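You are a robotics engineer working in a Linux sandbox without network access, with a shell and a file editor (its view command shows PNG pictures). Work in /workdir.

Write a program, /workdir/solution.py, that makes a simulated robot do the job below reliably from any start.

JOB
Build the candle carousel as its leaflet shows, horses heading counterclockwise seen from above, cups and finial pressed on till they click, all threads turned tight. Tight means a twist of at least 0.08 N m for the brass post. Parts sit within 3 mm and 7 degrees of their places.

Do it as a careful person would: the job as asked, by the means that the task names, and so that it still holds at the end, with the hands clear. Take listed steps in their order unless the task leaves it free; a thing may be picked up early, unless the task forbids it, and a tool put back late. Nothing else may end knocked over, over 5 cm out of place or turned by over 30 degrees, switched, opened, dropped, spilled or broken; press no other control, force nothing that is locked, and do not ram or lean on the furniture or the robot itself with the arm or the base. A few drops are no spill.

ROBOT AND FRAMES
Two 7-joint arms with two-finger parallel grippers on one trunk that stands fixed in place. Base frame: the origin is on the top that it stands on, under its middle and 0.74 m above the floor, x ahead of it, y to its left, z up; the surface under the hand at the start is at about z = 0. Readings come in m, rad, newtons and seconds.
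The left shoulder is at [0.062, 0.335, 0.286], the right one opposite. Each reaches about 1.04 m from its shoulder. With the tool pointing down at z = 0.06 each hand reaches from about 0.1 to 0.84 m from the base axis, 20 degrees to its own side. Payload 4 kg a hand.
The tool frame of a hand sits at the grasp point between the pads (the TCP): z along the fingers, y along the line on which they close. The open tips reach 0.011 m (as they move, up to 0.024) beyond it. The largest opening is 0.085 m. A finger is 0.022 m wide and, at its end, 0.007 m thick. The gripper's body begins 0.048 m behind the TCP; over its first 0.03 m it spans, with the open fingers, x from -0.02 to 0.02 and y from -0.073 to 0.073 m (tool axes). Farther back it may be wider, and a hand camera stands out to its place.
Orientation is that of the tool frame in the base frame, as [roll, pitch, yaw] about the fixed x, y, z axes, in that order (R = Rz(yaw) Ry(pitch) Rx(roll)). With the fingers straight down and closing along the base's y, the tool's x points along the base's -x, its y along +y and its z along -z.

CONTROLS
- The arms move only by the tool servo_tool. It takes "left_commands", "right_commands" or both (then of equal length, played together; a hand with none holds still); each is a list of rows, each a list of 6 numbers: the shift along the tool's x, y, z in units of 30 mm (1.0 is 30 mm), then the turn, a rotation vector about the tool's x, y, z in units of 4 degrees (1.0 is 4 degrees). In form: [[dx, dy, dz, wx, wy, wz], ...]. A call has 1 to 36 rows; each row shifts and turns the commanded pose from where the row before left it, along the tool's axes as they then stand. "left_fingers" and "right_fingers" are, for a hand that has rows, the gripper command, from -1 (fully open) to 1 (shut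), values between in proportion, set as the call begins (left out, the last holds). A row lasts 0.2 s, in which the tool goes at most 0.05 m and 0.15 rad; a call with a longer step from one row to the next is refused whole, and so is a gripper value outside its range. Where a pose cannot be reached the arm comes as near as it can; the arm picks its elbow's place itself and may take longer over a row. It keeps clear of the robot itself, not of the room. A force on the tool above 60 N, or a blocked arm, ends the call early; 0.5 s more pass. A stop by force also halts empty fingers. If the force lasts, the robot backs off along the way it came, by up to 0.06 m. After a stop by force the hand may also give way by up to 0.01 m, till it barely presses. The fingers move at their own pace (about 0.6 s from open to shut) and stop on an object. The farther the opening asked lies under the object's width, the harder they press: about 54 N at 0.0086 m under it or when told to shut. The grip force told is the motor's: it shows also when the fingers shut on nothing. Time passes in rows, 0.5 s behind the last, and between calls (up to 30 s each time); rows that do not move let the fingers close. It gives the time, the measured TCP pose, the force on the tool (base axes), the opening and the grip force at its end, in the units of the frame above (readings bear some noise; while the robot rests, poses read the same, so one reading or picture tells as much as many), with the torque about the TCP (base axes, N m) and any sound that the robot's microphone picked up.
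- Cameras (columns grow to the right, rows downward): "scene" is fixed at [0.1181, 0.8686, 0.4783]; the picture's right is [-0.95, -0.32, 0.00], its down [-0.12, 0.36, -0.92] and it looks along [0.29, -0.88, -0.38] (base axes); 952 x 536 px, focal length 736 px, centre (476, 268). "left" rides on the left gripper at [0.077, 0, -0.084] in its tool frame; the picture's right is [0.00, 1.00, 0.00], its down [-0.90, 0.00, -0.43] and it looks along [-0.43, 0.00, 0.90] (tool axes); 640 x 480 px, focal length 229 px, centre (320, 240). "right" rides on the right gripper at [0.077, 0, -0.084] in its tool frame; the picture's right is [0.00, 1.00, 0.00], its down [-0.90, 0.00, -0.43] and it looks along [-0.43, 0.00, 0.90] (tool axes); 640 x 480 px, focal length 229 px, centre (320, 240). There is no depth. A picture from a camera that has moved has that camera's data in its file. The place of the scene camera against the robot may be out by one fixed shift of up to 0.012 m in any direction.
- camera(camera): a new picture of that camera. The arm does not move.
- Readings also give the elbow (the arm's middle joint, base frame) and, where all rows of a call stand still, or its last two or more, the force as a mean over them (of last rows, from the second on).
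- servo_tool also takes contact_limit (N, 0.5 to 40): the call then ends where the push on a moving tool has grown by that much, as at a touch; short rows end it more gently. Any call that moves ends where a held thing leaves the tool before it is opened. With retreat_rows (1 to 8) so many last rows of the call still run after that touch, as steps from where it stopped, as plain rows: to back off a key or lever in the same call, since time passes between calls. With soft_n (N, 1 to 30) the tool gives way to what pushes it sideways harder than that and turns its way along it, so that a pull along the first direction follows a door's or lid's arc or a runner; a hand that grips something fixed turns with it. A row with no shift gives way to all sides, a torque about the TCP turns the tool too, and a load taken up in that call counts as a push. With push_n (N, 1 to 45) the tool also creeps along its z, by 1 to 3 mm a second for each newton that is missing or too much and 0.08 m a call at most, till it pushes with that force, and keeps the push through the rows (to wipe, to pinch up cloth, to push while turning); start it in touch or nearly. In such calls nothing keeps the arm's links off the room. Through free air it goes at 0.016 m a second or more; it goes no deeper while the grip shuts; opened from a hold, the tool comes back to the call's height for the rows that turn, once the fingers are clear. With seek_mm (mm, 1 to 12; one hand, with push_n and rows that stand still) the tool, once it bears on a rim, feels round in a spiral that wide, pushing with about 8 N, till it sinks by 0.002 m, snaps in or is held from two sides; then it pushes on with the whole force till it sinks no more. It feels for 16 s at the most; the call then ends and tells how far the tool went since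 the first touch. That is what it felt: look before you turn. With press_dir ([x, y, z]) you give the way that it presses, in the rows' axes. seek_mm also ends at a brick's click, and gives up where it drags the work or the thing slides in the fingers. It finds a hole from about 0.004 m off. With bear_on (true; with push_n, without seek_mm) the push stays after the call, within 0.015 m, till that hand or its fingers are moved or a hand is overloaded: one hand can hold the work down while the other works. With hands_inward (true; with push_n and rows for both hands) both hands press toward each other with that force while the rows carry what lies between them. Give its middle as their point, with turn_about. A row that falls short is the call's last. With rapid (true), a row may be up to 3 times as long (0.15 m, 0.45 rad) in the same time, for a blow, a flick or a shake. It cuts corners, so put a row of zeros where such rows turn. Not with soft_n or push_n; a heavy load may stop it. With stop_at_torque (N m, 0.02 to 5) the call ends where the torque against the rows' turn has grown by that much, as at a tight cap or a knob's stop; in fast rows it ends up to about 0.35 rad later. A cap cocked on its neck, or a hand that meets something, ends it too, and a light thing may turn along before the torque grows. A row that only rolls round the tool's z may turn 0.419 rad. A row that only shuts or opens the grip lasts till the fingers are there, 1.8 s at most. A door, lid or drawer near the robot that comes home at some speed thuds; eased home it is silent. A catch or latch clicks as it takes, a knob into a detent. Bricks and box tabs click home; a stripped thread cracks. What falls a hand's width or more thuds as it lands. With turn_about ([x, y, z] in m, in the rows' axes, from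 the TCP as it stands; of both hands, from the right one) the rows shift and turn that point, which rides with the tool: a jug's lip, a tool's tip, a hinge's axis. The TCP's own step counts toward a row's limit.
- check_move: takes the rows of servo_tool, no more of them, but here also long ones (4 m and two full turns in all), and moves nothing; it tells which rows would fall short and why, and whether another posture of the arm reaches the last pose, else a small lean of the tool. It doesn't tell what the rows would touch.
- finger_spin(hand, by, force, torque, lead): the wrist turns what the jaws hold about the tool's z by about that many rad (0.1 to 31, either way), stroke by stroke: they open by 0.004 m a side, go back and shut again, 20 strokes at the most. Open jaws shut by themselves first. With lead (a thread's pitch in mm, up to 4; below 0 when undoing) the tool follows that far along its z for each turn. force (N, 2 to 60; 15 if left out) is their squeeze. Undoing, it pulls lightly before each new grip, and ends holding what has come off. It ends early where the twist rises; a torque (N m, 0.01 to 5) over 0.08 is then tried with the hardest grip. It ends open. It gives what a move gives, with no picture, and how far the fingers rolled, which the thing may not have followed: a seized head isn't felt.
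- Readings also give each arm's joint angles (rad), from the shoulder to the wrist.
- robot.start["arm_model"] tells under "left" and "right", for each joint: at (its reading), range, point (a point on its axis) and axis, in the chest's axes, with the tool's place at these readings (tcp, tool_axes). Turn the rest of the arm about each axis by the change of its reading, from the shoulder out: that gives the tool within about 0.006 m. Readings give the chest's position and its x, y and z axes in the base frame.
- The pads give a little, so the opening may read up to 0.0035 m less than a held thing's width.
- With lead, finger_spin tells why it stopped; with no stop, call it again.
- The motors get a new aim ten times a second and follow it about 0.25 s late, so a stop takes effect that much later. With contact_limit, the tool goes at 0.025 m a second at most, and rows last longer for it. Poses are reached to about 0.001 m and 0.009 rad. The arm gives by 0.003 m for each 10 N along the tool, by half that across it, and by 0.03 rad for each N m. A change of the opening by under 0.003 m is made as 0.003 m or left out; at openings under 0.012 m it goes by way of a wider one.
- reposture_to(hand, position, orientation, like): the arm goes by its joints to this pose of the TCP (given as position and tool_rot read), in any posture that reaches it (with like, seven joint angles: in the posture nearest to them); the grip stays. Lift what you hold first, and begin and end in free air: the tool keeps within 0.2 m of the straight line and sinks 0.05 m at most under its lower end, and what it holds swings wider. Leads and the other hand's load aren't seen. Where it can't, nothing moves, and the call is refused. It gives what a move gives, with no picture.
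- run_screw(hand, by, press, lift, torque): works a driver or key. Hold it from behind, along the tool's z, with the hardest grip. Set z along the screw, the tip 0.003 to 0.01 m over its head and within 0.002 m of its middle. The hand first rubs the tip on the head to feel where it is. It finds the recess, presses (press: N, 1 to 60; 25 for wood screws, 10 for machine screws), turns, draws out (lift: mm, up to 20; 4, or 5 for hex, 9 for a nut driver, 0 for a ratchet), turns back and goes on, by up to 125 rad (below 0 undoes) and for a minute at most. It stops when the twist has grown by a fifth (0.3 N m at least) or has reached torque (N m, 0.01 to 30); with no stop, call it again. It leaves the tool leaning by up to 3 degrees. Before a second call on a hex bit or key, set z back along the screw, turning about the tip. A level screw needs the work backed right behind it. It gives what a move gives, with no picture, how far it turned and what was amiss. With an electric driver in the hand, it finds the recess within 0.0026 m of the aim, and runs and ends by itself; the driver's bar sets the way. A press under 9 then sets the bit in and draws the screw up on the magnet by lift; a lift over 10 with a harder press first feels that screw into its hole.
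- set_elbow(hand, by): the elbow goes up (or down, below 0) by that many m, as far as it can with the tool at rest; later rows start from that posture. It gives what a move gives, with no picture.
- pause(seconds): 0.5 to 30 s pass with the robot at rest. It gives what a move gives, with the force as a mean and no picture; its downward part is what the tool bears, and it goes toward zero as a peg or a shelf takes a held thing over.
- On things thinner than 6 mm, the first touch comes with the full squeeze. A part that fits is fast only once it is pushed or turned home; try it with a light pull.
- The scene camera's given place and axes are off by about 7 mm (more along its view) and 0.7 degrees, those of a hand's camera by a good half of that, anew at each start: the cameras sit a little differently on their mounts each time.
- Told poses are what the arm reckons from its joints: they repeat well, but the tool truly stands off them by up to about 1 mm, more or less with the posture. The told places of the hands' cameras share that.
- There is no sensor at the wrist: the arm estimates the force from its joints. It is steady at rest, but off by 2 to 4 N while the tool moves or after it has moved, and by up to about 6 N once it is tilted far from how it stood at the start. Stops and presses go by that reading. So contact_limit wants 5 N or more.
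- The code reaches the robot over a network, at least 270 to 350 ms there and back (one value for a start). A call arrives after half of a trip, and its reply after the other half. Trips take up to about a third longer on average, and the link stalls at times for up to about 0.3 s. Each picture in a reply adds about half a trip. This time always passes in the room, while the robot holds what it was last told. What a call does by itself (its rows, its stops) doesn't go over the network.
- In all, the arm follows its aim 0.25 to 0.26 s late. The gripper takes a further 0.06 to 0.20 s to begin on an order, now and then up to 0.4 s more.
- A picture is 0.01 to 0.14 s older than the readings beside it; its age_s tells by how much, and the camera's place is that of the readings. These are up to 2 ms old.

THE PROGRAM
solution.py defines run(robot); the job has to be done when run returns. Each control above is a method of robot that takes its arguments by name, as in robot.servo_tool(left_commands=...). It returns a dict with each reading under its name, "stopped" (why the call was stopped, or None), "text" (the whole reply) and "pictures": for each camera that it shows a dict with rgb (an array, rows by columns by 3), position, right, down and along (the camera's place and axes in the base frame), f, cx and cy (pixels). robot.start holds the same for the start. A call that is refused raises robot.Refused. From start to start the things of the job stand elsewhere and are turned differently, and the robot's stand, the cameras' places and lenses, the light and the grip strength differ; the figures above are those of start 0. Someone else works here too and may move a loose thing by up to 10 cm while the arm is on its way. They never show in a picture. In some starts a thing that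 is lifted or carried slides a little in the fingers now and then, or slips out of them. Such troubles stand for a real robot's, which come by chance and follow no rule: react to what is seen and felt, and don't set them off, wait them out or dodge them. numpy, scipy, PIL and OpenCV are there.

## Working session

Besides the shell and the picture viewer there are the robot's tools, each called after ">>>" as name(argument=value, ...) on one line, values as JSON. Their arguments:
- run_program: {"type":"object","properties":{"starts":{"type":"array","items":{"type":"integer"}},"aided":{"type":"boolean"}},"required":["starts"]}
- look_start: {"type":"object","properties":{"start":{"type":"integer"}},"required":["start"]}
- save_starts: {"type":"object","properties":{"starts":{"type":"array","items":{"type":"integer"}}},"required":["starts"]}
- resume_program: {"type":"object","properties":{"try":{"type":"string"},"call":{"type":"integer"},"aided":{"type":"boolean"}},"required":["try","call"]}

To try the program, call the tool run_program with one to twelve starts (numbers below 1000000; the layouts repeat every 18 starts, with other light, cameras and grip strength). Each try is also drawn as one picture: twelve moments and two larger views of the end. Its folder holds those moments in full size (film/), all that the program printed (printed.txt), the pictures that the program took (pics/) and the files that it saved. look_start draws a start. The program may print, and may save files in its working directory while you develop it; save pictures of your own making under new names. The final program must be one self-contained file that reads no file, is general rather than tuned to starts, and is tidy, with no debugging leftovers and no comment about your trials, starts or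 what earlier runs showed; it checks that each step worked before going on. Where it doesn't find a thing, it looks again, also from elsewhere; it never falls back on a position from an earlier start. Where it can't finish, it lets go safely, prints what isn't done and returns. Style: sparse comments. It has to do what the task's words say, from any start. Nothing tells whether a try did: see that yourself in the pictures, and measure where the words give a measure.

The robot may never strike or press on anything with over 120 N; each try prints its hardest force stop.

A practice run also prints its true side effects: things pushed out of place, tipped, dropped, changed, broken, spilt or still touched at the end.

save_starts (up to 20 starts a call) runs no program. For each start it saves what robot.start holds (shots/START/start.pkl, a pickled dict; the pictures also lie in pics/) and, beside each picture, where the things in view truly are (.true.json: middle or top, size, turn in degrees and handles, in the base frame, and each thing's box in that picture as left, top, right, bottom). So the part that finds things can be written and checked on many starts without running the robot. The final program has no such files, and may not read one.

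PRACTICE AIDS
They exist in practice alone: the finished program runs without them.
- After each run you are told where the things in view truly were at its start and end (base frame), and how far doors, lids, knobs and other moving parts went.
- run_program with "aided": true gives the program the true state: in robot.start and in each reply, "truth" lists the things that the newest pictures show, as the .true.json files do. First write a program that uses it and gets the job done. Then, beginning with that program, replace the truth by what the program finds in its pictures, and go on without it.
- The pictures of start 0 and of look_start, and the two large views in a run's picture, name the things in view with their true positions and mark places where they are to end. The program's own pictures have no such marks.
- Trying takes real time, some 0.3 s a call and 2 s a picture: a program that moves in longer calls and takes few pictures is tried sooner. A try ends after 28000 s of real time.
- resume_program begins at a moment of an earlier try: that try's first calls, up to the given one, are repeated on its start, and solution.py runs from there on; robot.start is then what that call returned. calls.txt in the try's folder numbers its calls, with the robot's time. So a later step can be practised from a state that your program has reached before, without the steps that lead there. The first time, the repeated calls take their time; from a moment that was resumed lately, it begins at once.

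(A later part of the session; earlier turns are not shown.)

```bash
cd /workdir && cat src/d_vision.py src/e_find.py
```

```text
# ---------------------------------------------------------------- vision

COLOURS = ['none', 'black', 'white', 'red', 'blue', 'green', 'gold', 'shade', 'paper']


class Thing:
    def __init__(self, kind, pose, shape=None, original=None, placed=False):
        self.kind, self.pose, self.placed = kind, pose, placed
        self.shape = shape or SHAPES[kind]
        self.original = original or self

    @property
    def middle(self):
        return apply(self.pose, self.shape.middle)

    @property
    def bottom(self):
        return apply(self.pose, self.shape.all_corners)[:, 2].min()

    @property
    def points(self):
        return apply(self.pose, self.shape.skin(float(np.clip(self.shape.radius / 15, 0.003, 0.014))))

    def at(self, pose):
        return Thing(self.kind, pose, self.shape, self.original, self.placed)


def ramp(value, low, high):
    return np.clip((value - low) / (high - low), 0, 1)


def camera_pose(picture):
    axes = np.array([picture['right'], picture['down'], picture['along']], float).T
    return frame(picture['position'], Rotation.from_matrix(axes).as_rotvec())


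def colour_maps(rgb):
    """The picture balanced on the grey top, and how well each pixel fits each colour."""
    rgb = rgb.astype(np.float32)
    few = rgb[:330:4, ::4].reshape(-1, 3) + 1
    few = few[(few.min(1) > 35) & (few.max(1) < 245)]
    tint = np.log(few[:, [0, 2]] / few[:, [1]])
    cast, level = np.array([0.08, -0.04]), 110.0
    for width in (0.35, 0.2, 0.12, 0.08):
        grey = norm(tint - cast, axis=1) < width
        if grey.sum() > 50:
            cast, level = np.median(tint[grey], axis=0), np.median(few[grey, 1])
    rgb *= (110 / level / np.exp([cast[0], 0, cast[1]])).astype(np.float32)
    r, g, b = cv2.split(cv2.GaussianBlur(rgb, (0, 0), 0.6))
    total = r + g + b + 25
    warm, yellow, light = (r - g) / total, (g - b) / total, np.log(total / 355)
    plain = 1 - ramp(np.hypot(warm, yellow), 0.05, 0.10)
    pale = 1 - ramp(np.hypot(warm, yellow), 0.09, 0.15)
    brighter, creamier = (v - cv2.blur(v * plain, (61, 61)) / (cv2.blur(plain, (61, 61)) + 1e-3)
                          for v in (light, warm + yellow))
    return rgb, {'red': ramp(warm - 0.7 * np.maximum(yellow, 0), 0.05, 0.16),
                 'gold': ramp(yellow, 0.05, 0.13) * ramp(warm - yellow, 0.14, 0.06),
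                 'blue': ramp(-yellow, 0.04, 0.13) * ramp(-warm, -0.02, 0.02),
                 'green': ramp(-warm + 0.06 * ramp(light, -0.3, -0.8), 0.015, 0.06) * ramp(yellow, -0.03, 0.01),
                 'white': np.maximum(ramp(brighter, 0.0, 0.25), ramp(creamier, 0.015, 0.05)) * pale,
                 'paper': ramp(light, 0.15, 0.35) * pale,
                 'shade': -light, 'plain': plain}


class View:
    """A picture from a hand's camera; the lens holds that camera's measured offset."""

    def __init__(self, picture, lens, opening, load=None):
        self.told, self.lens = camera_pose(picture), lens
        self.f, self.centre = picture['f'], np.array([picture['cx'], picture['cy']])
        self.rgb, self.maps = colour_maps(picture['rgb'])
        self.size = np.array(self.rgb.shape[1::-1])
        self.hand = Thing('hand', self.told @ inverse(lens.mount), hand_shape(opening))
        self.load = load

    def screens(self, thing=None):
        """The hand, and its load unless that is the thing looked at."""
        own = self.load and thing and thing.original is self.load.original
        return [self.hand] + [self.load] * bool(self.load and not own)

    @property
    def pose(self):
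        return self.told @ self.lens.offset

    def project(self, points, pose=None):
        pose = self.pose if pose is None else pose
        local = (points - pose[:3, 3]) @ pose[:3, :3]
        return self.centre + self.f * local[..., :2] / np.maximum(local[..., 2:], 0.005)

    def inside(self, pixels, border=2):
        return ((pixels > border) & (pixels < self.size - 1 - border)).all(-1)

    def rays(self, pixels):
        local = np.c_[(pixels - self.centre) / self.f, np.ones(len(pixels))]
        return local / norm(local, axis=1)[:, None] @ self.pose[:3, :3].T

    def render(self, things, pixels):
        """For each pixel the number of the thing seen (or -1), its colour and its distance."""
        rays, eye = self.rays(pixels), self.pose[:3, 3]
        owner, colour, depth = np.full(len(rays), -1), np.zeros(len(rays), int), np.full(len(rays), np.inf)
        for number, thing in enumerate(things):
            toward = thing.middle - eye
            near = np.flatnonzero(toward @ toward - (rays @ toward) ** 2 < thing.shape.radius ** 2)
            if len(near):
                distance, solid = thing.shape.cast(apply(inverse(thing.pose), eye), rays[near] @ thing.pose[:3, :3])
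                hit = distance < depth[near]
                owner[near[hit]], depth[near[hit]] = number, distance[hit]
                colour[near[hit]] = np.array([COLOURS.index(c) for c in thing.shape.colours])[solid[hit]]
        return owner, colour, depth

    def cover(self, things, margin, spare=()):
        """Mask of the pixels that the hand and the things take up, but for the (kind, colour) pairs to spare."""
        mask, eye = np.zeros(self.rgb.shape[:2], np.uint8), self.pose
        for thing in sorted(things, key=lambda thing: (thing.kind != 'base', thing.kind != 'turntable')) + self.screens():
            for colour, corners in zip(thing.shape.colours, thing.shape.corners):
                points = apply(thing.pose, corners)
                points = points[(points - eye[:3, 3]) @ eye[:3, 2] > 0.02]
                if len(points) > 2:
                    hull = cv2.convexHull(self.project(points).round().astype(np.int32))
                    cv2.fillConvexPoly(mask, hull, int((thing.kind, colour) not in spare))
        return cv2.dilate(mask, np.ones((2 * margin + 1,) * 2, np.uint8)) > 0

    def sample(self, image, pixels):
        flat = pixels.reshape(-1, 2).T[::-1]
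        if image.ndim == 2:
            return ndimage.map_coordinates(image, flat, order=1, mode='nearest').reshape(pixels.shape[:-1])
        return np.stack([self.sample(image[..., c], pixels) for c in range(3)], -1)


class Lens:
    def __init__(self, mount):
        self.mount, self.offset = mount, np.eye(4)


def outline(thing, view, others):
    """Visible points on the thing's colour borders: own coordinates, pixels, outward normals, colours."""
    found = []
    for colour, corners in zip(thing.shape.colours, thing.shape.corners):
        pixels = view.project(apply(thing.pose, corners))
        if not view.inside(pixels, -200).any():
            continue
        order = cv2.convexHull(pixels.astype(np.float32), returnPoints=False)[:, 0]
        order = np.r_[order, order[0]]
        sides = np.diff(pixels[order], axis=0)
        way = np.r_[0, np.cumsum(norm(sides, axis=1))]
        count = int(np.clip(way[-1] / 2, 6, 140))
        at = (np.arange(count) + 0.5) * way[-1] / count
        k = np.clip(np.searchsorted(way, at) - 1, 0, len(sides) - 1)
        share = ((at - way[k]) / (way[k + 1] - way[k]))[:, None]
        normals = sides[k][:, ::-1] * (1, -1) / norm(sides[k], axis=1)[:, None]
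        found.append(np.c_[corners[order[k]] * (1 - share) + corners[order[k + 1]] * share, normals,
                           np.full(count, COLOURS.index(colour))])
    if not found:
        return np.zeros((0, 3)), np.zeros((0, 2)), np.zeros((0, 2)), np.zeros(0, int)
    found = np.vstack(found)
    points, normals, colours = found[:, :3], found[:, 3:5], found[:, 5].astype(int)
    world = apply(thing.pose, points)
    pixels, distance = view.project(world), norm(world - view.pose[:3, 3], axis=1)
    owner, colour, depth = (v.reshape(4, -1) for v in view.render(
        [thing] + view.screens(thing) + others, np.vstack([pixels + t * normals for t in (-0.5, -2, 1, 3)])))
    seen = (view.inside(pixels, 4) & (owner[0] == 0) & (colour[0] == colours) & (owner[1] != 1)
            & (depth[0] > distance - 0.008) & (colour[2] != colours) & (colour[3] != colours)
            & ((owner[2:] <= 0) | (depth[2:] > distance - 0.002)).all(0))
    return points[seen], pixels[seen], normals[seen], colours[seen]


def find_edges(view, pixels, normals, colours, reach):
    """Where each colour ends along its normal, and how clearly."""
    steps = np.arange(-reach - 3, reach + 3.01, 0.5)
    line = pixels[:, None] + steps[:, None] * normals[:, None]
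    side = normals[:, None, ::-1] * (0.8, -0.8)
    profile = np.zeros(line.shape[:2])
    for colour in np.unique(colours):
        k = colours == colour
        profile[k] = sum(view.sample(view.maps[COLOURS[colour]], line[k] + s * side[k]) for s in (-1, 0, 1)) / 3
    profile[colours == COLOURS.index('shade')] *= 3
    fall = np.minimum(profile[:, 3:-9] - profile[:, 9:-3], 1.5)
    k = colours == COLOURS.index('white')
    if k.any():
        rgb = np.log(view.sample(view.rgb, line[k]) + 20)
        fall[k] = np.minimum(norm(rgb[:, 4:-8] - rgb[:, 8:-4], axis=2) * 2, 0.5)
    best = (fall * np.exp(-0.5 * (steps[6:-6] / (reach + 1)) ** 2)).argmax(1)
    rows = np.arange(len(best))
    strength, offset = fall[rows, best], steps[6:-6][best]
    window = np.linspace(-2, 2, 9)
    for _ in range(2):
        rgb = view.sample(view.rgb, pixels[:, None] + (offset[:, None] + window)[..., None] * normals[:, None])
        change = np.einsum('ijk,ik->ij', np.diff(rgb, axis=1), rgb[:, -1] - rgb[:, 0]).clip(0) ** 2 + 1e-6
        offset = offset + (change @ (window[1:] - 0.25) / change.sum(1)).clip(-0.75, 0.75)
    return offset, ramp(strength, 0.2, 0.6)


def match(thing, view, others, reach):
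    points, pixels, normals, colours = outline(thing, view, others)
    offset, weight = find_edges(view, pixels, normals, colours, reach) if len(points) else (np.zeros(0),) * 2
    return points, normals, (pixels * normals).sum(1) + offset, weight


def misses(view, camera, pose, matched):
    points, normals, target, weight = matched
    return ((view.project(apply(pose, points), camera) * normals).sum(1) - target) * weight


def tamed(miss, reach):
    """Pixel misses in standard deviations, with outliers damped and no view counting for too much."""
    knee = 0.3 * reach
    return np.sign(miss) * knee * np.sqrt(np.log1p((miss / knee) ** 2)) / 0.3 / np.sqrt(1 + len(miss) / 40)


def fit(things, views, others, doubt, pivot, reaches=(6, 3, 2)):
    """The motion that best lays the things' outlines on the pictures' edges. Doubt: along the pivot's axes."""
    doubt = np.array(doubt, float)
    free = np.flatnonzero(doubt)

    def motion(x):
        change = np.zeros(6)
        change[free] = x * doubt[free]
        return pivot @ frame(change[:3], change[3:]) @ inverse(pivot)

    x = np.zeros(len(free))
    for reach in reaches:
        moved = [thing.at(motion(x) @ thing.pose) for thing in things]
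        pairs = [(view, view.pose, thing.pose, match(mine, view, others + [t for t in moved if t is not mine], reach))
                 for thing, mine in zip(things, moved) for view in views]

        def cost(x):
            move = motion(x)
            return np.concatenate([tamed(misses(view, camera, move @ pose, m), reach)
                                   for view, camera, pose, m in pairs] + [x])

        x = least_squares(cost, x, max_nfev=10).x
    return motion(x)


def agreement(thing, view, others):
    """How well the picture's colours cover the thing and end at its outline (0 to 1), and how much is seen."""
    corners = view.project(apply(thing.pose, thing.shape.all_corners))
    pad = max(3.5, 0.005 * view.f / norm(thing.middle - view.pose[:3, 3]))
    low, high = np.maximum(corners.min(0) - pad, 0), np.minimum(corners.max(0) + pad, view.size - 1)
    if (high - low).min() < 3 or (thing.middle - view.pose[:3, 3]) @ view.pose[:3, 2] < 0.03:
        return 0.0, 0.0
    step = max(1.0, np.sqrt(np.prod(high - low) / 1200))
    grid = np.stack(np.meshgrid(np.arange(low[0], high[0], step), np.arange(low[1], high[1], step)), -1)
    pixels = grid.reshape(-1, 2)
    whole = view.render([thing], pixels)[0] == 0
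    near = ndimage.distance_transform_edt(~whole.reshape(grid.shape[:2])).ravel() <= max(pad / step, 1)
    owner, colour, _ = view.render([thing] + view.screens(thing) + others, pixels[near])
    total = weights = 0.0
    for name in set(thing.shape.colours) - {'shade'}:
        same = (colour == COLOURS.index(name)) | ((colour == COLOURS.index('shade')) & (name == 'gold'))
        mine, clear = (owner == 0) & same, (owner <= 0) | ((owner > 1) & ~same & ~whole[near])
        if mine.any():
            seen = view.sample(view.maps[name], pixels[near])
            weight = np.sqrt(mine.sum()) * (0.6 if name == 'white' else 1)
            beside = clear & ~mine
            total += weight * (seen[mine].mean() - seen[beside].sum() / max(min(beside.sum(), 2 * mine.sum()), 1))
            weights += weight
    in_frame = view.inside(corners, 0).mean()
    return total / max(weights, 1e-9), in_frame * (owner == 0).sum() / max(whole.sum(), 1)


def score(thing, views, others):
    """Mean agreement over the views that show the thing."""
    quality, seen = np.array([agreement(thing, view, others) for view in views]).T
    return float(quality @ seen ** 2 / (seen @ seen + 0.02))


def edge_hits(things, views, others):
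    """For each visible point on the things' outlines, how clearly it lies on an edge in the picture."""
    hits = [np.zeros(10)]
    for thing, view in itertools.product(things, views):
        points, pixels, normals, colours = outline(thing, view, others + [t for t in things if t is not thing])
        if len(points):
            offset, weight = find_edges(view, pixels, normals, colours, 3)
            hits.append(weight * (np.abs(offset) < 1.5))
    return np.concatenate(hits)


def snugness(things, views, others):
    return float(edge_hits(things, views, others).mean())


def calibrate(lens, views, base, others, reaches=(14, 8, 4, 2, 2)):
    """Finds the camera's offset on its mount from views of the base taken all round."""
    doubt = np.array([0.004] * 3 + [0.008] * 3 + [0.01, 0.01, 0.05])
    start, x = base.pose, np.zeros(9)

    def posed(x):
        v = x * doubt
        return frame(v[:3], v[3:6]), shifted(start, (v[6], v[7], 0)) @ spin(v[8])

    for reach in reaches:
        pairs = [(view, match(base, view, others, reach)) for view in views]

        def cost(x):
            offset, pose = posed(x)
            return np.concatenate([tamed(misses(v, v.told @ offset, pose, m), reach) for v, m in pairs] + [x])

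        x = least_squares(cost, x, max_nfev=10).x
        lens.offset, base.pose = posed(x)
    return float(np.median(np.abs(np.concatenate([misses(v, v.pose, base.pose, m)[m[3] > 0] for v, m in pairs]))))



# ---------------------------------------------------------------- finding things

CELL = 0.004
LEAFLET_SLOPE = np.tan(rad(30))
LEVELS = np.array([0.001, 0.006, 0.012, 0.02, 0.028, 0.038, 0.05, 0.065, 0.085, 0.11, 0.135, 0.16])
TRACED = ['red', 'gold', 'blue', 'green', 'paper']
DECKS = (('base', 'blue'), ('turntable', 'gold'), ('turntable', 'shade'))
TABLE = (np.array([-0.06, -0.9]), np.array([0.8, 1.0]))


class Grid:
    """Level sheets of cells over a part of the table, for laying the pictures over one another."""

    def __init__(self, low, high):
        self.low = np.array(low)
        self.count = np.ceil((np.array(high) - low) / CELL).astype(int)
        self.xy = self.low + CELL * np.moveaxis(np.indices(self.count), 0, -1)

    def gather(self, view, image, z):
        """The picture as it falls on the sheet at height z."""
        to_camera = inverse(view.pose)[:3] @ [[0, CELL, self.low[0]], [CELL, 0, self.low[1]], [0, 0, z], [0, 0, 1]]
        lens = np.array([[view.f, 0, view.centre[0]], [0, view.f, view.centre[1]], [0, 0, 1]])
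        sheet = cv2.warpPerspective(image, lens @ to_camera, tuple(self.count[::-1]),
                                    flags=cv2.INTER_LINEAR | cv2.WARP_INVERSE_MAP)
        rows, columns = np.ogrid[:self.count[0], :self.count[1]]
        sheet[to_camera[2, 0] * columns + to_camera[2, 1] * rows + to_camera[2, 2] < 0.03] = 0
        return sheet

    def colours(self, views, known, spare=()):
        """For each colour and level, the share of the views that show it there, known things left out."""
        total = np.zeros((len(LEVELS), *self.count, len(TRACED) + 1), np.float32)
        for view in views:
            free = ~view.cover(known, 2, spare)
            image = np.dstack([view.maps[c] * free for c in TRACED] + [free]).astype(np.float32)
            span = ((self.xy - view.pose[:2, 3]) ** 2).sum(-1) + view.pose[2, 3] ** 2
            weight = ((0.15 / span) ** 2).clip(0, 2).astype(np.float32)[..., None]
            for level, z in enumerate(LEVELS):
                total[level] += weight * np.dstack([self.gather(view, image[..., k:k + 3], z) for k in (0, 3)])
        return np.moveaxis(total[..., :-1] / (total[..., -1:] + 0.1), -1, 0).copy()


def template(kind, rest, made={}):
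    """Points where the part's colours should show, and points beside them where they should not."""
    key = (kind, rest.tobytes())
    if key not in made:
        shape, rows = SHAPES[kind], []
        skin = shape.skin(max(0.004, shape.radius / 12))
        solids = shape.distances(skin).argmin(1)
        inward = np.array([corners.mean(0) for corners in shape.corners])[solids] - skin
        points = apply(rest, skin + np.clip(inward, -0.003, 0.003) * (1, 1, 0))
        colours = np.array(shape.colours)[solids]
        for colour in sorted(set(colours) & set(TRACED)):
            inner = points[(colours == colour) & (points[:, 2] < LEVELS[-1]) & (points[:, 2] > 0.002)]
            outer = (inner[:, None] + ring(0.012, 0, 6)).reshape(-1, 3)
            outer = outer[shape.distances(apply(inverse(rest), outer)).min(1) > 0.007]
            for group, weight in ((inner, 1), (outer, -0.7)):
                group = np.random.default_rng(0).permutation(group)[:24]
                rows += [(*p, TRACED.index(colour), weight / len(group)) for p in group]
        made[key] = np.array(rows)
        made[key][:, 4] /= made[key][:, 4].clip(0).sum()
    return made[key]


def proposals(kind, rest, grid, colours, number):
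    """The poses at which the part's template best meets the colours."""
    pad = int(SHAPES[kind].radius * 2 / CELL) + 5
    best, choice, rows = np.full(grid.count, -1.0), np.zeros(grid.count), template(kind, rest)
    folds = FOLDS.get(kind, 0) if lean(rest) < 0.1 else 1
    steps = 1 if not folds else 12 if folds < 3 else 4
    for yaw in np.arange(steps) * 2 * PI / max(folds, 1) / steps:
        total = np.zeros(grid.count + 2 * pad, np.float32)
        for (x, y, z), (colour, weight) in zip(apply(spin(yaw), rows[:, :3]), rows[:, 3:]):
            i, j = pad - round(x / CELL), pad - round(y / CELL)
            sheet = colours[int(colour), np.abs(LEVELS - z).argmin()]
            total[i:i + grid.count[0], j:j + grid.count[1]] += np.float32(weight) * sheet
        total = total[pad:-pad, pad:-pad]
        choice[total > best] = yaw
        best = np.maximum(best, total)
    peaks = np.argwhere((best == ndimage.maximum_filter(best, 7)) & (best > 0.12))
    peaks = peaks[np.argsort(-best[tuple(peaks.T)])[:number]]
    return [Thing(kind, upright((*grid.xy[i, j], 0), choice[i, j]) @ rest) for i, j in peaks]


def best_views(thing, views, others, number=4):
    def worth(view):
        return agreement(thing, view, others)[1] ** 2 / norm(thing.middle - view.pose[:3, 3])

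    shown = [v for v in views if v.inside(v.project(thing.middle), -thing.shape.radius * 400)]
    shown = sorted(shown, key=lambda view: norm(thing.middle - view.pose[:3, 3]))[:2 * number + 2]
    return sorted(shown, key=worth, reverse=True)[:number]


def settle(thing, views, others, shift=0.006, turn=0.2, reaches=(5, 3, 2)):
    """The thing moved on its level to where it fits the pictures best."""
    turns = thing.kind in FOLDS or lean(thing.pose) > 0.1
    doubt = [shift, shift, 0, 0, 0, turn * turns]
    return thing.at(fit([thing], views, others, doubt, frame(thing.middle), reaches) @ thing.pose)


def set_free(thing, views, others):
    """The thing as it leans on something, where that fits the pictures clearly better."""
    doubt = [0.004] * 3 + [0.15] * 3
    free = thing.at(fit([thing], views, others, doubt, frame(thing.middle), (6, 4, 3, 2)) @ thing.pose)
    return free if snugness([free], views, others) > snugness([thing], views, others) + 0.1 else thing


def turned(thing, angle):
    return thing.at(upright(thing.middle, angle) @ frame(-thing.middle) @ thing.pose)


def pocket_contrast(turntable, views, others):
    total = 0.0
    for view in views:
        _, pixels, normals, colours = outline(turntable, view, others)
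        k = colours == COLOURS.index('shade')
        total += (view.sample(view.maps['shade'], pixels[k] - 1.5 * normals[k])
                  - view.sample(view.maps['shade'], pixels[k] + 1.5 * normals[k])).sum()
    return total


def face_pockets(turntable, views, others):
    """The turntable turned to where its pockets show."""
    turns = [turntable.at(turntable.pose @ spin(a)) for a in rad(np.arange(-60, 60, 5))]
    return max(turns, key=lambda thing: pocket_contrast(thing, views, others))


def overlap(a, b):
    if norm(a.middle - b.middle) > a.shape.radius + b.shape.radius:
        return False
    depths = a.shape.distances(apply(inverse(a.pose), b.points)).min(1)
    return depths.min() < -0.003 - 0.012 * (a.kind == 'leaflet') or (depths < 0.001).mean() > 0.15


def candidates(wanted, views, known, area, fallen, floor=0.0):
    """Likely poses, each with its score, of so many things of each kind on a floor of that height."""
    grid, ranked = Grid(*area), []
    colours = grid.colours(views, known, DECKS if floor else ())
    for kind, number in wanted.items():
        for tip in [(0, 0)] + FALLEN.get(kind, []) * (kind in fallen):
            for guess in proposals(kind, shifted(resting(kind, tip), UP * floor), grid, colours, number + 2 + (not any(tip))):
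                shown = best_views(guess, views, known)
                if not shown:
                    continue
                guesses = [turned(guess, k * PI / 6) for k in range(12 if kind == 'horse' else 1)]
                for guess in sorted(guesses, key=lambda thing: -score(thing, shown[:3], known))[:2]:
                    thing = settle(guess, shown, known)
                    if kind == 'turntable':
                        thing = settle(face_pockets(thing, shown[:2], known), shown, known)
                    things = [thing]
                    if kind == 'horse' or any(tip):
                        things.append(settle(turned(thing, PI), shown, known))
                    ranked += [(score(thing, shown, known), thing) for thing in things]
    return ranked


def pick_out(ranked, wanted, known, least):
    """The best of the candidates that are not in the way of the known things or of one another."""
    found = []
    for quality, thing in sorted(ranked, key=lambda pair: -pair[0]):
        spare = wanted[thing.kind] - sum(t.kind == thing.kind for t in found)
        if quality > least and spare and not any(overlap(other, thing) for other in known * (not thing.placed) + found):
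            found.append(Thing(thing.kind, thing.pose, placed=thing.placed))
    return found


def detect(wanted, views, known, fallen=('finial',), least=0.42):
    return pick_out(candidates(wanted, views, known, TABLE, fallen), wanted, known, least)


def find_leaflets(views):
    """Wide white boards that lean back from an edge on the table."""
    grid = Grid((0.42, -1.1), (0.75, 1.1))
    paper = grid.colours(views, [])[TRACED.index('paper')]
    slope = np.mean([np.roll(paper[k], -round(LEVELS[k] * LEAFLET_SLOPE / CELL), 0) for k in range(9)], axis=0)
    white = ndimage.binary_opening(slope[:-15] > 0.55, np.ones((3, 3)))
    if not white.any():
        return []
    front = int(np.percentile(white.argmax(0)[white.any(0)], 30))
    runs, count = ndimage.label(ndimage.binary_closing(white[front:front + 3].any(0), iterations=12))
    boards = []
    for edge in (grid.xy[front, runs == k + 1] for k in range(count)):
        if len(edge) * CELL > 0.12:
            side = [(-3, 0), (200, 0), (270 * LEAFLET_SLOPE - 3, 270)]
            shape = Shape([('paper', slab(side, len(edge) * CELL * 500 + 8))])
            boards.append(Thing('leaflet', frame((*edge.mean(0), 0)), shape))
    return boards


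def bare_table(view):
    """Mask of the wide, smooth, grey stretches in a picture."""
    shade = cv2.GaussianBlur(view.maps['shade'], (0, 0), 1.0)
    steep = np.hypot(cv2.Sobel(shade, -1, 1, 0), cv2.Sobel(shade, -1, 0, 1)) / 8 > 0.022
    smooth = ~ndimage.binary_closing(steep, iterations=2) & (view.maps['plain'] > 0.3) & (shade > -0.45)
    patches, _ = ndimage.label(ndimage.binary_opening(smooth, iterations=2))
    sizes = np.bincount(patches.ravel())
    return ndimage.binary_dilation((sizes > 9000)[patches] & (patches > 0), iterations=2)


def find_clutter(views, known):
    """Points on whatever else stands on the table: all room that no picture shows to be empty."""
    grid = Grid(*TABLE)
    levels = np.arange(0.004, 0.16, 0.012)
    bare, seen = np.zeros((2, len(levels), *grid.count), np.float32)
    for view in views:
        free = ~view.cover(known, 5)
        image = np.dstack([bare_table(view) & free, free]).astype(np.float32)
        for level, z in enumerate(levels):
            sheet = grid.gather(view, image, z)
            bare[level] += sheet[..., 0]
            seen[level] += sheet[..., 1]
    solid = (bare < 0.2 * seen + 0.1) & (seen > 1.5)
    solid[0] = ndimage.binary_opening(solid[0], iterations=2)
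    patches, _ = ndimage.label(solid[0])
    in_masts_shadow = norm(grid.xy, axis=2) < 0.15
    solid[0] &= (np.bincount(patches.ravel()) * CELL ** 2)[patches] > np.where(in_masts_shadow, 0.003, 0.0012)
    solid = np.logical_and.accumulate(solid, axis=0)
    crust = solid & ~ndimage.binary_erosion(solid)
    crust[:, 1::2] = crust[:, :, 1::2] = False
    level, i, j = np.nonzero(crust)
    return np.c_[grid.xy[i, j], levels[level]]
```

```bash
cd /workdir && cat src/f_plan.py src/g_scene.py
```

```text
# ---------------------------------------------------------------- grips and routes

HOVER, PLACE_HOVER, PICK_GAP, RELEASE_GAP = 0.055, 0.015, 0.016, 0.007
CARRY_HEIGHT = 0.045
STEEPEST = rad(62)
WALL = 0.77
PAD = 0.011
# Pinch point, yaws, width, how far the fingertips reach past that point, and a charge on the less sure grips.
PINCHES = {'cup': [((0, 0, 0.019), [0], 0.0208, 0.008, 0)],
           'post': [((0, 0, 0.135), [0], 0.0118, 0.018, 0), ((0, 0, 0.05), [0], 0.0118, 0.008, 1)],
           'turntable': [((0, 0, 0.118), [0], 0.019, 0.014, 0), ((0, 0, 0.05), [0], 0.024, 0.012, 1)],
           'horse': [((-0.011, 0, 0.037), [0, PI], 0.012, 0.009, 0), ((0.008, 0, 0.039), [0, PI], 0.012, 0.009, 0),
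                     ((-0.00125, 0, 0.025), [PI / 2, -PI / 2], 0.0425, 0.008, 3),
                     ((0, 0, 0.006), [PI / 2, -PI / 2], 0.034, 0.008, 4)],
           'candle': [((0, 0, 0.04), [0], 0.0135, 0.012, 0), ((0, 0, 0.027), [0], 0.0135, 0.008, 2)],
           'canopy': [((0, 0, 0.038), [0], 0.0288, 0.007, 0)],
           'fan': [((0, 0, 0.022), [0], 0.0312, 0.008, 0)],
           'finial': [((0, 0, 0.028), [0], 0.0245, 0.009, 0)]}
Grip = namedtuple('Grip', 'pose width charge')
Transfer = namedtuple('Transfer', 'charge arm part seat pick place width hover', defaults=[None])


def twins(pose, kind):
    """The poses in which a part is as good as in this one."""
    return [pose] if kind == 'horse' else [pose @ spin(angle) for angle in rad(np.arange(0, 360, 15))]


def workable(pose, steepest=STEEPEST):
    return -pose[2, 2] > np.cos(steepest) and abs(pose[2, 1]) < 0.12


def grips(part):
    """Tool poses in the part's frame at which the fingers fit round it, their tips just above what it rests on."""
    skin, poses, bottom = part.at(np.eye(4)).points, twins(part.pose, part.kind), part.bottom
    for point, yaws, width, bite, charge in PINCHES[part.kind]:
        for yaw, tilt in itertools.product(yaws, rad(np.arange(-170, 181, 10))):
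            pinch = tool_pose(point, yaw, tilt)
            seen = next((pose @ pinch for pose in poses if workable(pose @ pinch)), None)
            if seen is None:
                continue
            height, down, aside = seen[2, 3] - bottom - 0.002, -seen[2, 2], max(abs(seen[2, 0]), 1e-6)
            edge = min(PAD, (height - min(bite, height / (down + aside)) * down) / aside)
            depth = min(bite, (height - edge * aside) / down)
            pose = pinch @ frame((np.sign(seen[2, 0]) * (PAD - edge), 0, depth - tip_reach(width)))
            if (hand_shape(width).clearance(pose, skin) > -0.0012
                    and hand_shape(width + RELEASE_GAP).clearance(pose, skin) > 0.001):
                yield Grip(pose, width, charge)


class Room:
    """Points that a hand and its load have to keep clear of."""

    def __init__(self, points):
        self.points = points[np.argsort(points[:, 2])].astype(np.float32)
        self.heights = self.points[:, 2].copy()

    def near(self, centre, radius):
        return Room(self.points[norm(self.points - centre, axis=1) < radius])

    def gap(self, shape, pose):
        corners = apply(pose, shape.all_corners)
        low, high = corners.min(0), corners.max(0)
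        points = self.points[np.searchsorted(self.heights, low[2] - 0.03):]
        points = points[(points[:, 1] > low[1] - 0.03) & (points[:, 1] < high[1] + 0.03)]
        return min(shape.clearance(pose, points), WALL - high[0]), low[2]

    def hand_gap(self, opening, pose):
        gap, lowest = self.gap(hand_shape(opening), pose)
        return gap if lowest > 0.001 else -1

    def clear(self, poses, opening, load, least):
        return all(self.hand_gap(opening, pose) > least
                   and (load is None or self.gap(load.shape, pose @ load.pose)[0] > least) for pose in poses)

    def arm_clear(self, arm, track, opening):
        along, tall = np.linspace(0, 1, 8)[:, None], self.points[np.searchsorted(self.heights, 0.17):]
        for joints in track[::-3]:
            tool, points, _ = arm.chain(joints)
            upper, fore = (points[k] + along * (points[k + 2] - points[k]) for k in (1, 3))
            if cdist(fore, tall).min() < 0.065 or hand_shape(opening).clearance(tool, upper, 0.1) < 0.07:
                return False
        return True

    def route(self, arm, joints, start, goal, opening, load=None, low=False):
        """A way up, across and down again, and the joint angles at its end."""
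        step = 0.04 if load is None else 0.025
        lowest = 0.2 if load is None else 0.06 + start[2, 3] - load.at(start @ load.pose).bottom
        for back, extra in itertools.product((0, 0.1), (0, 0.06, 0.12, 0.18, 0.24)):
            a, b = start @ frame((0, 0, -back)), goal @ frame((0, 0, -back))
            high_a, high_b = (shifted(pose, UP * max(0, lowest + extra - pose[2, 3])) for pose in (a, b))
            if not self.clear(through([start, a, high_a], step) + through([high_b, b, goal], step), opening, load, 0.002):
                continue
            for turns in (0, 1, -1):
                across = [high_a] + arm.sweep(high_a, high_b, turns, step)
                path = through([start, a, *across, b, goal], step)
                track = arm.follow(joints, path)
                if track and self.clear(across[1:-1], opening, load, 0.015) and self.arm_clear(arm, track, opening):
                    if low:
                        sunk = through([start, a, *self.sink(across, a, b, opening, load), b, goal], step)
                        sunk_track = arm.follow(joints, sunk)
                        if sunk_track and self.arm_clear(arm, sunk_track, opening) and arm.reaches([sunk]):
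                            return sunk, sunk_track[-1]
                    return path, track[-1]
        return None, None

    def sink(self, poses, start, end, opening, load):
        """The poses lowered as far as is safe, down to the height at which things are carried."""
        def safe(pose):
            return load.at(pose @ load.pose).bottom > CARRY_HEIGHT and self.clear([pose], opening, load, 0.02)

        heights = [pose[2, 3] - 0.015 * next(k for k in itertools.count() if not safe(shifted(pose, UP * -0.015 * (k + 1))))
                   for pose in poses]
        heights[0], heights[-1] = max(heights[0], start[2, 3]), max(heights[-1], end[2, 3])
        return [shifted(pose, UP * (z - pose[2, 3])) for pose, z in zip(poses, ndimage.maximum_filter1d(heights, 3))]


def stances(arms, poses, grip, gap, room, steepest=STEEPEST):
    """For each arm the tool poses that leave room for the hand, with what speaks against them."""
    poses = [pose @ grip.pose for pose in poses if workable(pose @ grip.pose, steepest)]
    found = {arm: [] for arm in arms}
    for pose, ease in zip(poses, zip(*[arm.posture(poses)[1] for arm in arms if poses])):
        free = room.hand_gap(grip.width + gap, pose) if max(ease) > 0 else 0
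        if free > 0.0025 and room.hand_gap(grip.width, pose) > 0.0025:
            charge = (tilt_of(pose) / 0.9) ** 2 - min(pose[2, 0], 0) + 3 * ramp(free, 0.012, 0.002)
            for arm, room_left in zip(arms, ease):
                if room_left > 0:
                    found[arm].append((charge + 2 * ramp(room_left, 0.6, 0), pose))
    return found


def options(arms, parts, seats, room_for, steepest=STEEPEST):
    """All pairs of a stance at a part and one at a seat with the same grip, the best first."""
    kind, places, pairs = parts[0].kind, {}, []
    others = room_for(parts[0] if len({part.original for part in parts}) == 1 else None)
    rooms = [others.near(seat[:3, 3], 0.42) for seat in seats]
    for part in parts:
        room = room_for(part).near(part.middle, 0.42)
        for grip in grips(part):
            key = np.round(grip.pose, 4).tobytes()
            if key not in places:
                places[key] = [stances(arms, twins(seat, kind), grip, RELEASE_GAP, rooms[number], steepest)
                               for number, seat in enumerate(seats)]
            if any(found[arm] for found in places[key] for arm in arms):
                picks = stances(arms, twins(part.pose, kind), grip, PICK_GAP, room)
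                pairs += [Transfer(grip.charge + pick[0] + 1.5 * place[0], arm, part, seat, pick[1], place[1], grip.width)
                          for arm in arms for seat, found in zip(seats, places[key])
                          for place in found[arm] for pick in picks[arm]]
    return sorted(pairs, key=lambda plan: plan.charge)


def fetching(plan):
    """Steps for rehearse: goal, opening, load, and whether to go straight."""
    above, wide = shifted(plan.pick, plan.hover), plan.width + PICK_GAP
    load = plan.part.at(inverse(plan.pick) @ plan.part.pose)
    return [(above, wide, None, False), (plan.pick, wide, None, True), (above, plan.width, load, True)]


def placing(place, width, load, entry):
    return [(shifted(place, UP * (entry + PLACE_HOVER)), width, load, False), (place, width + RELEASE_GAP, None, True)]


def rehearse(arm, room, steps):
    """The legs for the steps, as far as they can be made."""
    legs, joints, start = [], arm.joints, arm.pose
    for goal, opening, load, straight in steps:
        if straight:
            leg = blend(start, goal, 0.02)
            track = room.clear(leg, opening, load, 0.001) and arm.follow(joints, leg)
            joints = track[-1] if track and room.arm_clear(arm, track, opening) else None
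        else:
            leg, joints = room.route(arm, joints, start, goal, opening, load)
        if joints is None:
            break
        legs.append(leg)
        start = goal
    return legs


def first_feasible(plans, room_for, entry, patience=40):
    """The first of the transfers that clears everything and that the robot says it can follow."""
    strikes = Counter()
    for plan in plans:
        pick, place = (plan.arm, id(plan.pick)), (plan.arm, id(plan.place))
        if strikes[pick] >= 3 or strikes[place] >= 2:
            continue
        room = room_for(plan.part, plan.arm)
        for slant in (0, 0.6, -0.6):
            plan = plan._replace(hover=HOVER * (UP + slant * np.cross(plan.pick[:3, 1], UP)))
            steps = fetching(plan)
            legs = rehearse(plan.arm, room, steps + placing(plan.place, plan.width, steps[-1][2], entry))
            if len(legs) >= 3:
                break
        if len(legs) == 5 and plan.arm.reaches(legs):
            return plan
        if len(legs) < 3 or len(legs) == 5 and not plan.arm.reaches(legs[:3]):
            strikes[pick] += 3
        else:
            strikes.update([pick, place])
        patience -= 1
        if not patience:
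            break
    return None


def onward(arm, seats, room, entry, steepest=STEEPEST):
    """The best of the seats for the load as it is held, and the tool's pose there."""
    grip = Grip(inverse(arm.load.pose), arm.width, 0)
    found = [(charge, seat, place) for seat in seats for charge, place in stances(
        [arm], twins(seat, arm.load.kind), grip, RELEASE_GAP, room.near(seat[:3, 3], 0.42), steepest)[arm]]
    for _, seat, place in sorted(found, key=lambda choice: choice[0])[:30]:
        legs = rehearse(arm, room, placing(place, arm.width, arm.load, entry))
        if len(legs) == 2 and arm.reaches(legs):
            return seat, place
    return None


# ---------------------------------------------------------------- keeping track of the table

LARGE = ('base', 'turntable', 'canopy', 'fan', 'post', 'block')
FAST = ('base', 'cup', 'post')
# Where each hand takes its pictures: x, y and yaw.
SURVEY = {'left': [(0.47, y, 0) for y in (0.72, 0.52, 0.32, 0.12)] + [(0.13, -0.05, -0.5)]
          + [(0.24, y, 0) for y in (0.12, 0.32, 0.52, 0.72)],
          'right': [(0.47, y, 0) for y in (-0.62, -0.44, -0.26, -0.08)] + [(0.13, 0.1, 0.5)]
          + [(0.24, y, 0) for y in (-0.08, -0.26, -0.44, -0.62)]}
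# Each further survey is shifted in x, y and z, and turned.
SURVEY_CHANGES = [(0, 0, 0, 0), (0.07, 0.09, -0.03, 0.7), (-0.04, -0.08, -0.05, -0.7), (0.03, 0.15, 0.03, 1.4)]


class Scene:
    def __init__(self, robot):
        self.robot = robot
        readings = dict(robot.start)
        self.arms = [Arm(robot, side, readings) for side in ('left', 'right')]
        self.lenses = {arm: Lens(inverse(arm.pose) @ camera_pose(robot.start['pictures'][arm.side])) for arm in self.arms}
        feet = [frame((*arm.shoulder[:2], 0)) for arm in self.arms]
        self.fixed = [Thing('mast', np.eye(4), MAST)] + [Thing('pedestal', foot, PEDESTAL) for foot in feet]
        self.upper_arms = {arm: Thing('arm', foot, UPPER_ARM_AT_REST) for arm, foot in zip(self.arms, feet)}
        self.things, self.clutter = [], np.zeros((0, 3))
        self.changes = itertools.cycle(SURVEY_CHANGES)

    def all_but(self, *things):
        """What stands on the table, other than these things and those in a hand."""
        originals = [thing.original for thing in (*things, *(arm.load for arm in self.arms)) if thing]
        return [thing for thing in self.fixed + self.things if thing not in originals]

    def of_kind(self, kind, placed):
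        return [thing for thing in self.things if thing.kind == kind and thing.placed == placed]

    @property
    def base(self):
        return next((thing for thing in self.things if thing.kind == 'base'), None)

    @property
    def work(self):
        return [thing for thing in self.things if thing.placed or thing.kind == 'base']

    def missing(self, kinds):
        counts = Counter({kind: COUNTS.get(kind, 1) for kind in kinds})
        return counts - Counter(thing.kind for thing in self.things)

    def room_for(self, part, arm=None):
        idle = [thing for other, thing in self.upper_arms.items() if arm and other is not arm]
        return Room(np.vstack([self.clutter] + [thing.points for thing in self.all_but(part) + idle]))

    def look(self, arm):
        picture = self.robot.camera(camera=arm.side)['pictures'][arm.side]
        return View(picture, self.lenses[arm], arm.opening, arm.held)

    def travel(self, arm, goal, opening=None):
        """Moves the hand through free air; False if there is no way."""
        width = arm.opening if opening is None else max(opening, arm.opening)
        path, _ = self.room_for(None, arm).route(arm, arm.joints, arm.pose, goal, width, arm.load)
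        if path:
            arm.servo(path + path[-1:], opening)
        return bool(path) and norm(arm.pose[:3, 3] - goal[:3, 3]) < 0.006

    def park(self, arm):
        if norm(arm.pose - arm.home) > 0.03 and not self.travel(arm, arm.home):
            arm.rise(max(arm.home[2, 3] - arm.pose[2, 3], 0))
        if np.abs(arm.joints - arm.posture(arm.home)[0][0]).max() > 0.3:
            arm.reposture(arm.home)

    def tour(self, arm, poses):
        """Takes a picture from each of the poses that the hand can get to."""
        views = [self.look(arm) for pose in poses
                 if arm.posture(pose)[1][0] > 0 and self.travel(arm, pose, None if arm.load else 0.085)]
        if not arm.load:
            self.park(arm)
        return views

    def survey(self):
        dx, dy, dz, turn = next(self.changes)
        return [view for arm in self.arms for view in self.tour(arm, [
            tool_pose((x + dx, y + dy * arm.sign, 0.3 + dz), yaw + turn * arm.sign) for x, y, yaw in SURVEY[arm.side]])]

    def look_round(self, first, centre):
        """Pictures of a spot from several sides; a hand with a load keeps farther off."""
        views, (out, height) = [], (-0.1, 0.3) if first.load else (0.07, 0.23)
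        for arm in sorted(self.arms, key=lambda other: other is not first):
            if len(views) < 3 and (arm is first or not first.load):
                yaws = heading(centre - arm.shoulder) + rad([-135, -45, 45, 135])
                views += self.tour(arm, [tool_pose((*centre[:2], height), yaw) @ frame((out, 0, 0)) for yaw in yaws])
        return views

    def calibrate(self, arm, views):
        out = (self.base.middle - arm.shoulder)[:2]
        spot = arm.shoulder[:2] + out * min(1, 0.66 / norm(out))
        stops = [(-2.2, 0.2), (-0.75, 0.2), (0.75, 0.2), (2.2, 0.2), (1.5, 0.13), (0, 0.13), (-1.5, 0.13)]
        close = self.tour(arm, [tool_pose((*spot, z), heading(out) + yaw) for yaw, z in stops])
        lens, base = self.lenses[arm], self.base
        mine = [view for view in views if view.lens is lens and view.inside(view.project(base.middle), 20)]
        calibrate(lens, mine + close, base, self.all_but(base))
        return close

    def explore(self):
        for arm in self.arms[::-1]:
            arm.rise(max(arm.home[2, 3] - arm.pose[2, 3], 0))
            arm.reposture(arm.home)
        views = self.survey()
        self.fixed += find_leaflets(views)
        self.things = detect(self.missing(LARGE), views, self.fixed, least=0.3)
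        if not self.base:
            raise Trouble('the base is not in sight')
        for arm in self.arms:
            views += self.calibrate(arm, views)
        self.things = []
        for kinds in (LARGE, COUNTS):
            self.things += detect(self.missing(kinds), views, self.all_but())
        if self.missing(COUNTS):
            views += self.survey()
            self.things += detect(self.missing(COUNTS), views, self.all_but(), fallen=COUNTS)
        self.clutter = find_clutter(views, self.all_but())

    def move(self, things, motion):
        for thing in things:
            thing.pose = motion @ thing.pose

    def sight_work(self, views, reaches=(8, 4, 2)):
        """Measures anew where the base stands and how the turntable is turned; False if the base is not there."""
        fast = [thing for thing in self.work if thing.kind in FAST]
        turning = [thing for thing in self.work if thing.kind in ('turntable', 'horse')]
        doubt = [0.004, 0.004, 0, 0, 0, 0.05]
        self.move(self.work, fit(fast, views, self.all_but(*fast), doubt, self.base.pose, reaches))
        if turning and len(turning) <= COUNTS['horse']:
            doubt = [0.001, 0.001, 0, 0, 0, 0.1]
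            self.move(turning, fit(turning, views, self.all_but(*turning), doubt, self.base.pose, reaches))
        return snugness(self.work, views, self.all_but(*self.work)) > 0.45

    def find_turn(self, things, views):
        """Turns the things about the post to where they show best."""
        def worth(motion):
            moved = [thing.at(motion @ thing.pose) for thing in things]
            others = {thing: self.all_but(*things) + [other for other in moved if other is not thing] for thing in moved}
            return (sum(score(thing, views, others[thing]) for thing in moved if thing.kind in ('base', 'cup', 'horse'))
                    + sum(pocket_contrast(thing, views, others[thing]) for thing in moved if thing.kind == 'turntable') / 50)

        turns = sorted(rad(np.arange(-180, 180, 6)), key=abs)
        self.move(things, max((self.base.pose @ spin(turn) @ inverse(self.base.pose) for turn in turns), key=worth))

    def find_work(self, views):
        """Finds the base, with all that is on it, after it has been moved."""
        grid = Grid(self.base.middle[:2] - 0.25, self.base.middle[:2] + 0.25)
        for guess in proposals('base', [np.eye(4)], grid, grid.colours(views, self.all_but(*self.work)), 1):
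            self.move(self.work, frame((guess.pose - self.base.pose)[:3, 3]))
            self.sight_work(views, (14, 8, 4))
            self.find_turn(self.work, best_views(self.base, views, self.all_but(self.base), 2))
            self.sight_work(views)

    def review(self, views, area):
        """Brings what is known up to date with the pictures, and looks in them for the missing parts."""
        shown = [view for view in best_views(self.base, views, self.all_but(self.base))
                 if agreement(self.base, view, [])[1] > 0.5]
        if shown and not self.sight_work(shown):
            self.find_work(views)
        for thing in [thing for thing in self.all_but(*self.work) if thing in self.things]:
            others = self.all_but(thing)
            shown = [view for view in best_views(thing, views, others) if agreement(thing, view, others)[1] > 0.6
                     and norm(thing.middle - view.pose[:3, 3]) < 0.5]
            if shown:
                seen = settle(thing, shown, others)
                if score(seen, shown, others) < 0.42:
                    self.things.remove(thing)
                elif len(shown) > 1:
                    thing.pose = seen.pose
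        deck = (self.base.middle[:2] - 0.1, self.base.middle[:2] + 0.1)
        for kinds, region, floor in ((LARGE, area, 0), (COUNTS, area, 0), (COUNTS, deck, STUDS[0][2, 3])):
            if self.missing(kinds):
                self.things += detect(self.missing(kinds), views, self.all_but(), region, COUNTS, floor=floor)

    def search(self, arm, centre):
        self.review(self.look_round(arm, centre), (centre[:2] - 0.3, centre[:2] + 0.3))
        if self.missing(COUNTS) and not arm.load:
            self.review(self.survey(), TABLE)
```

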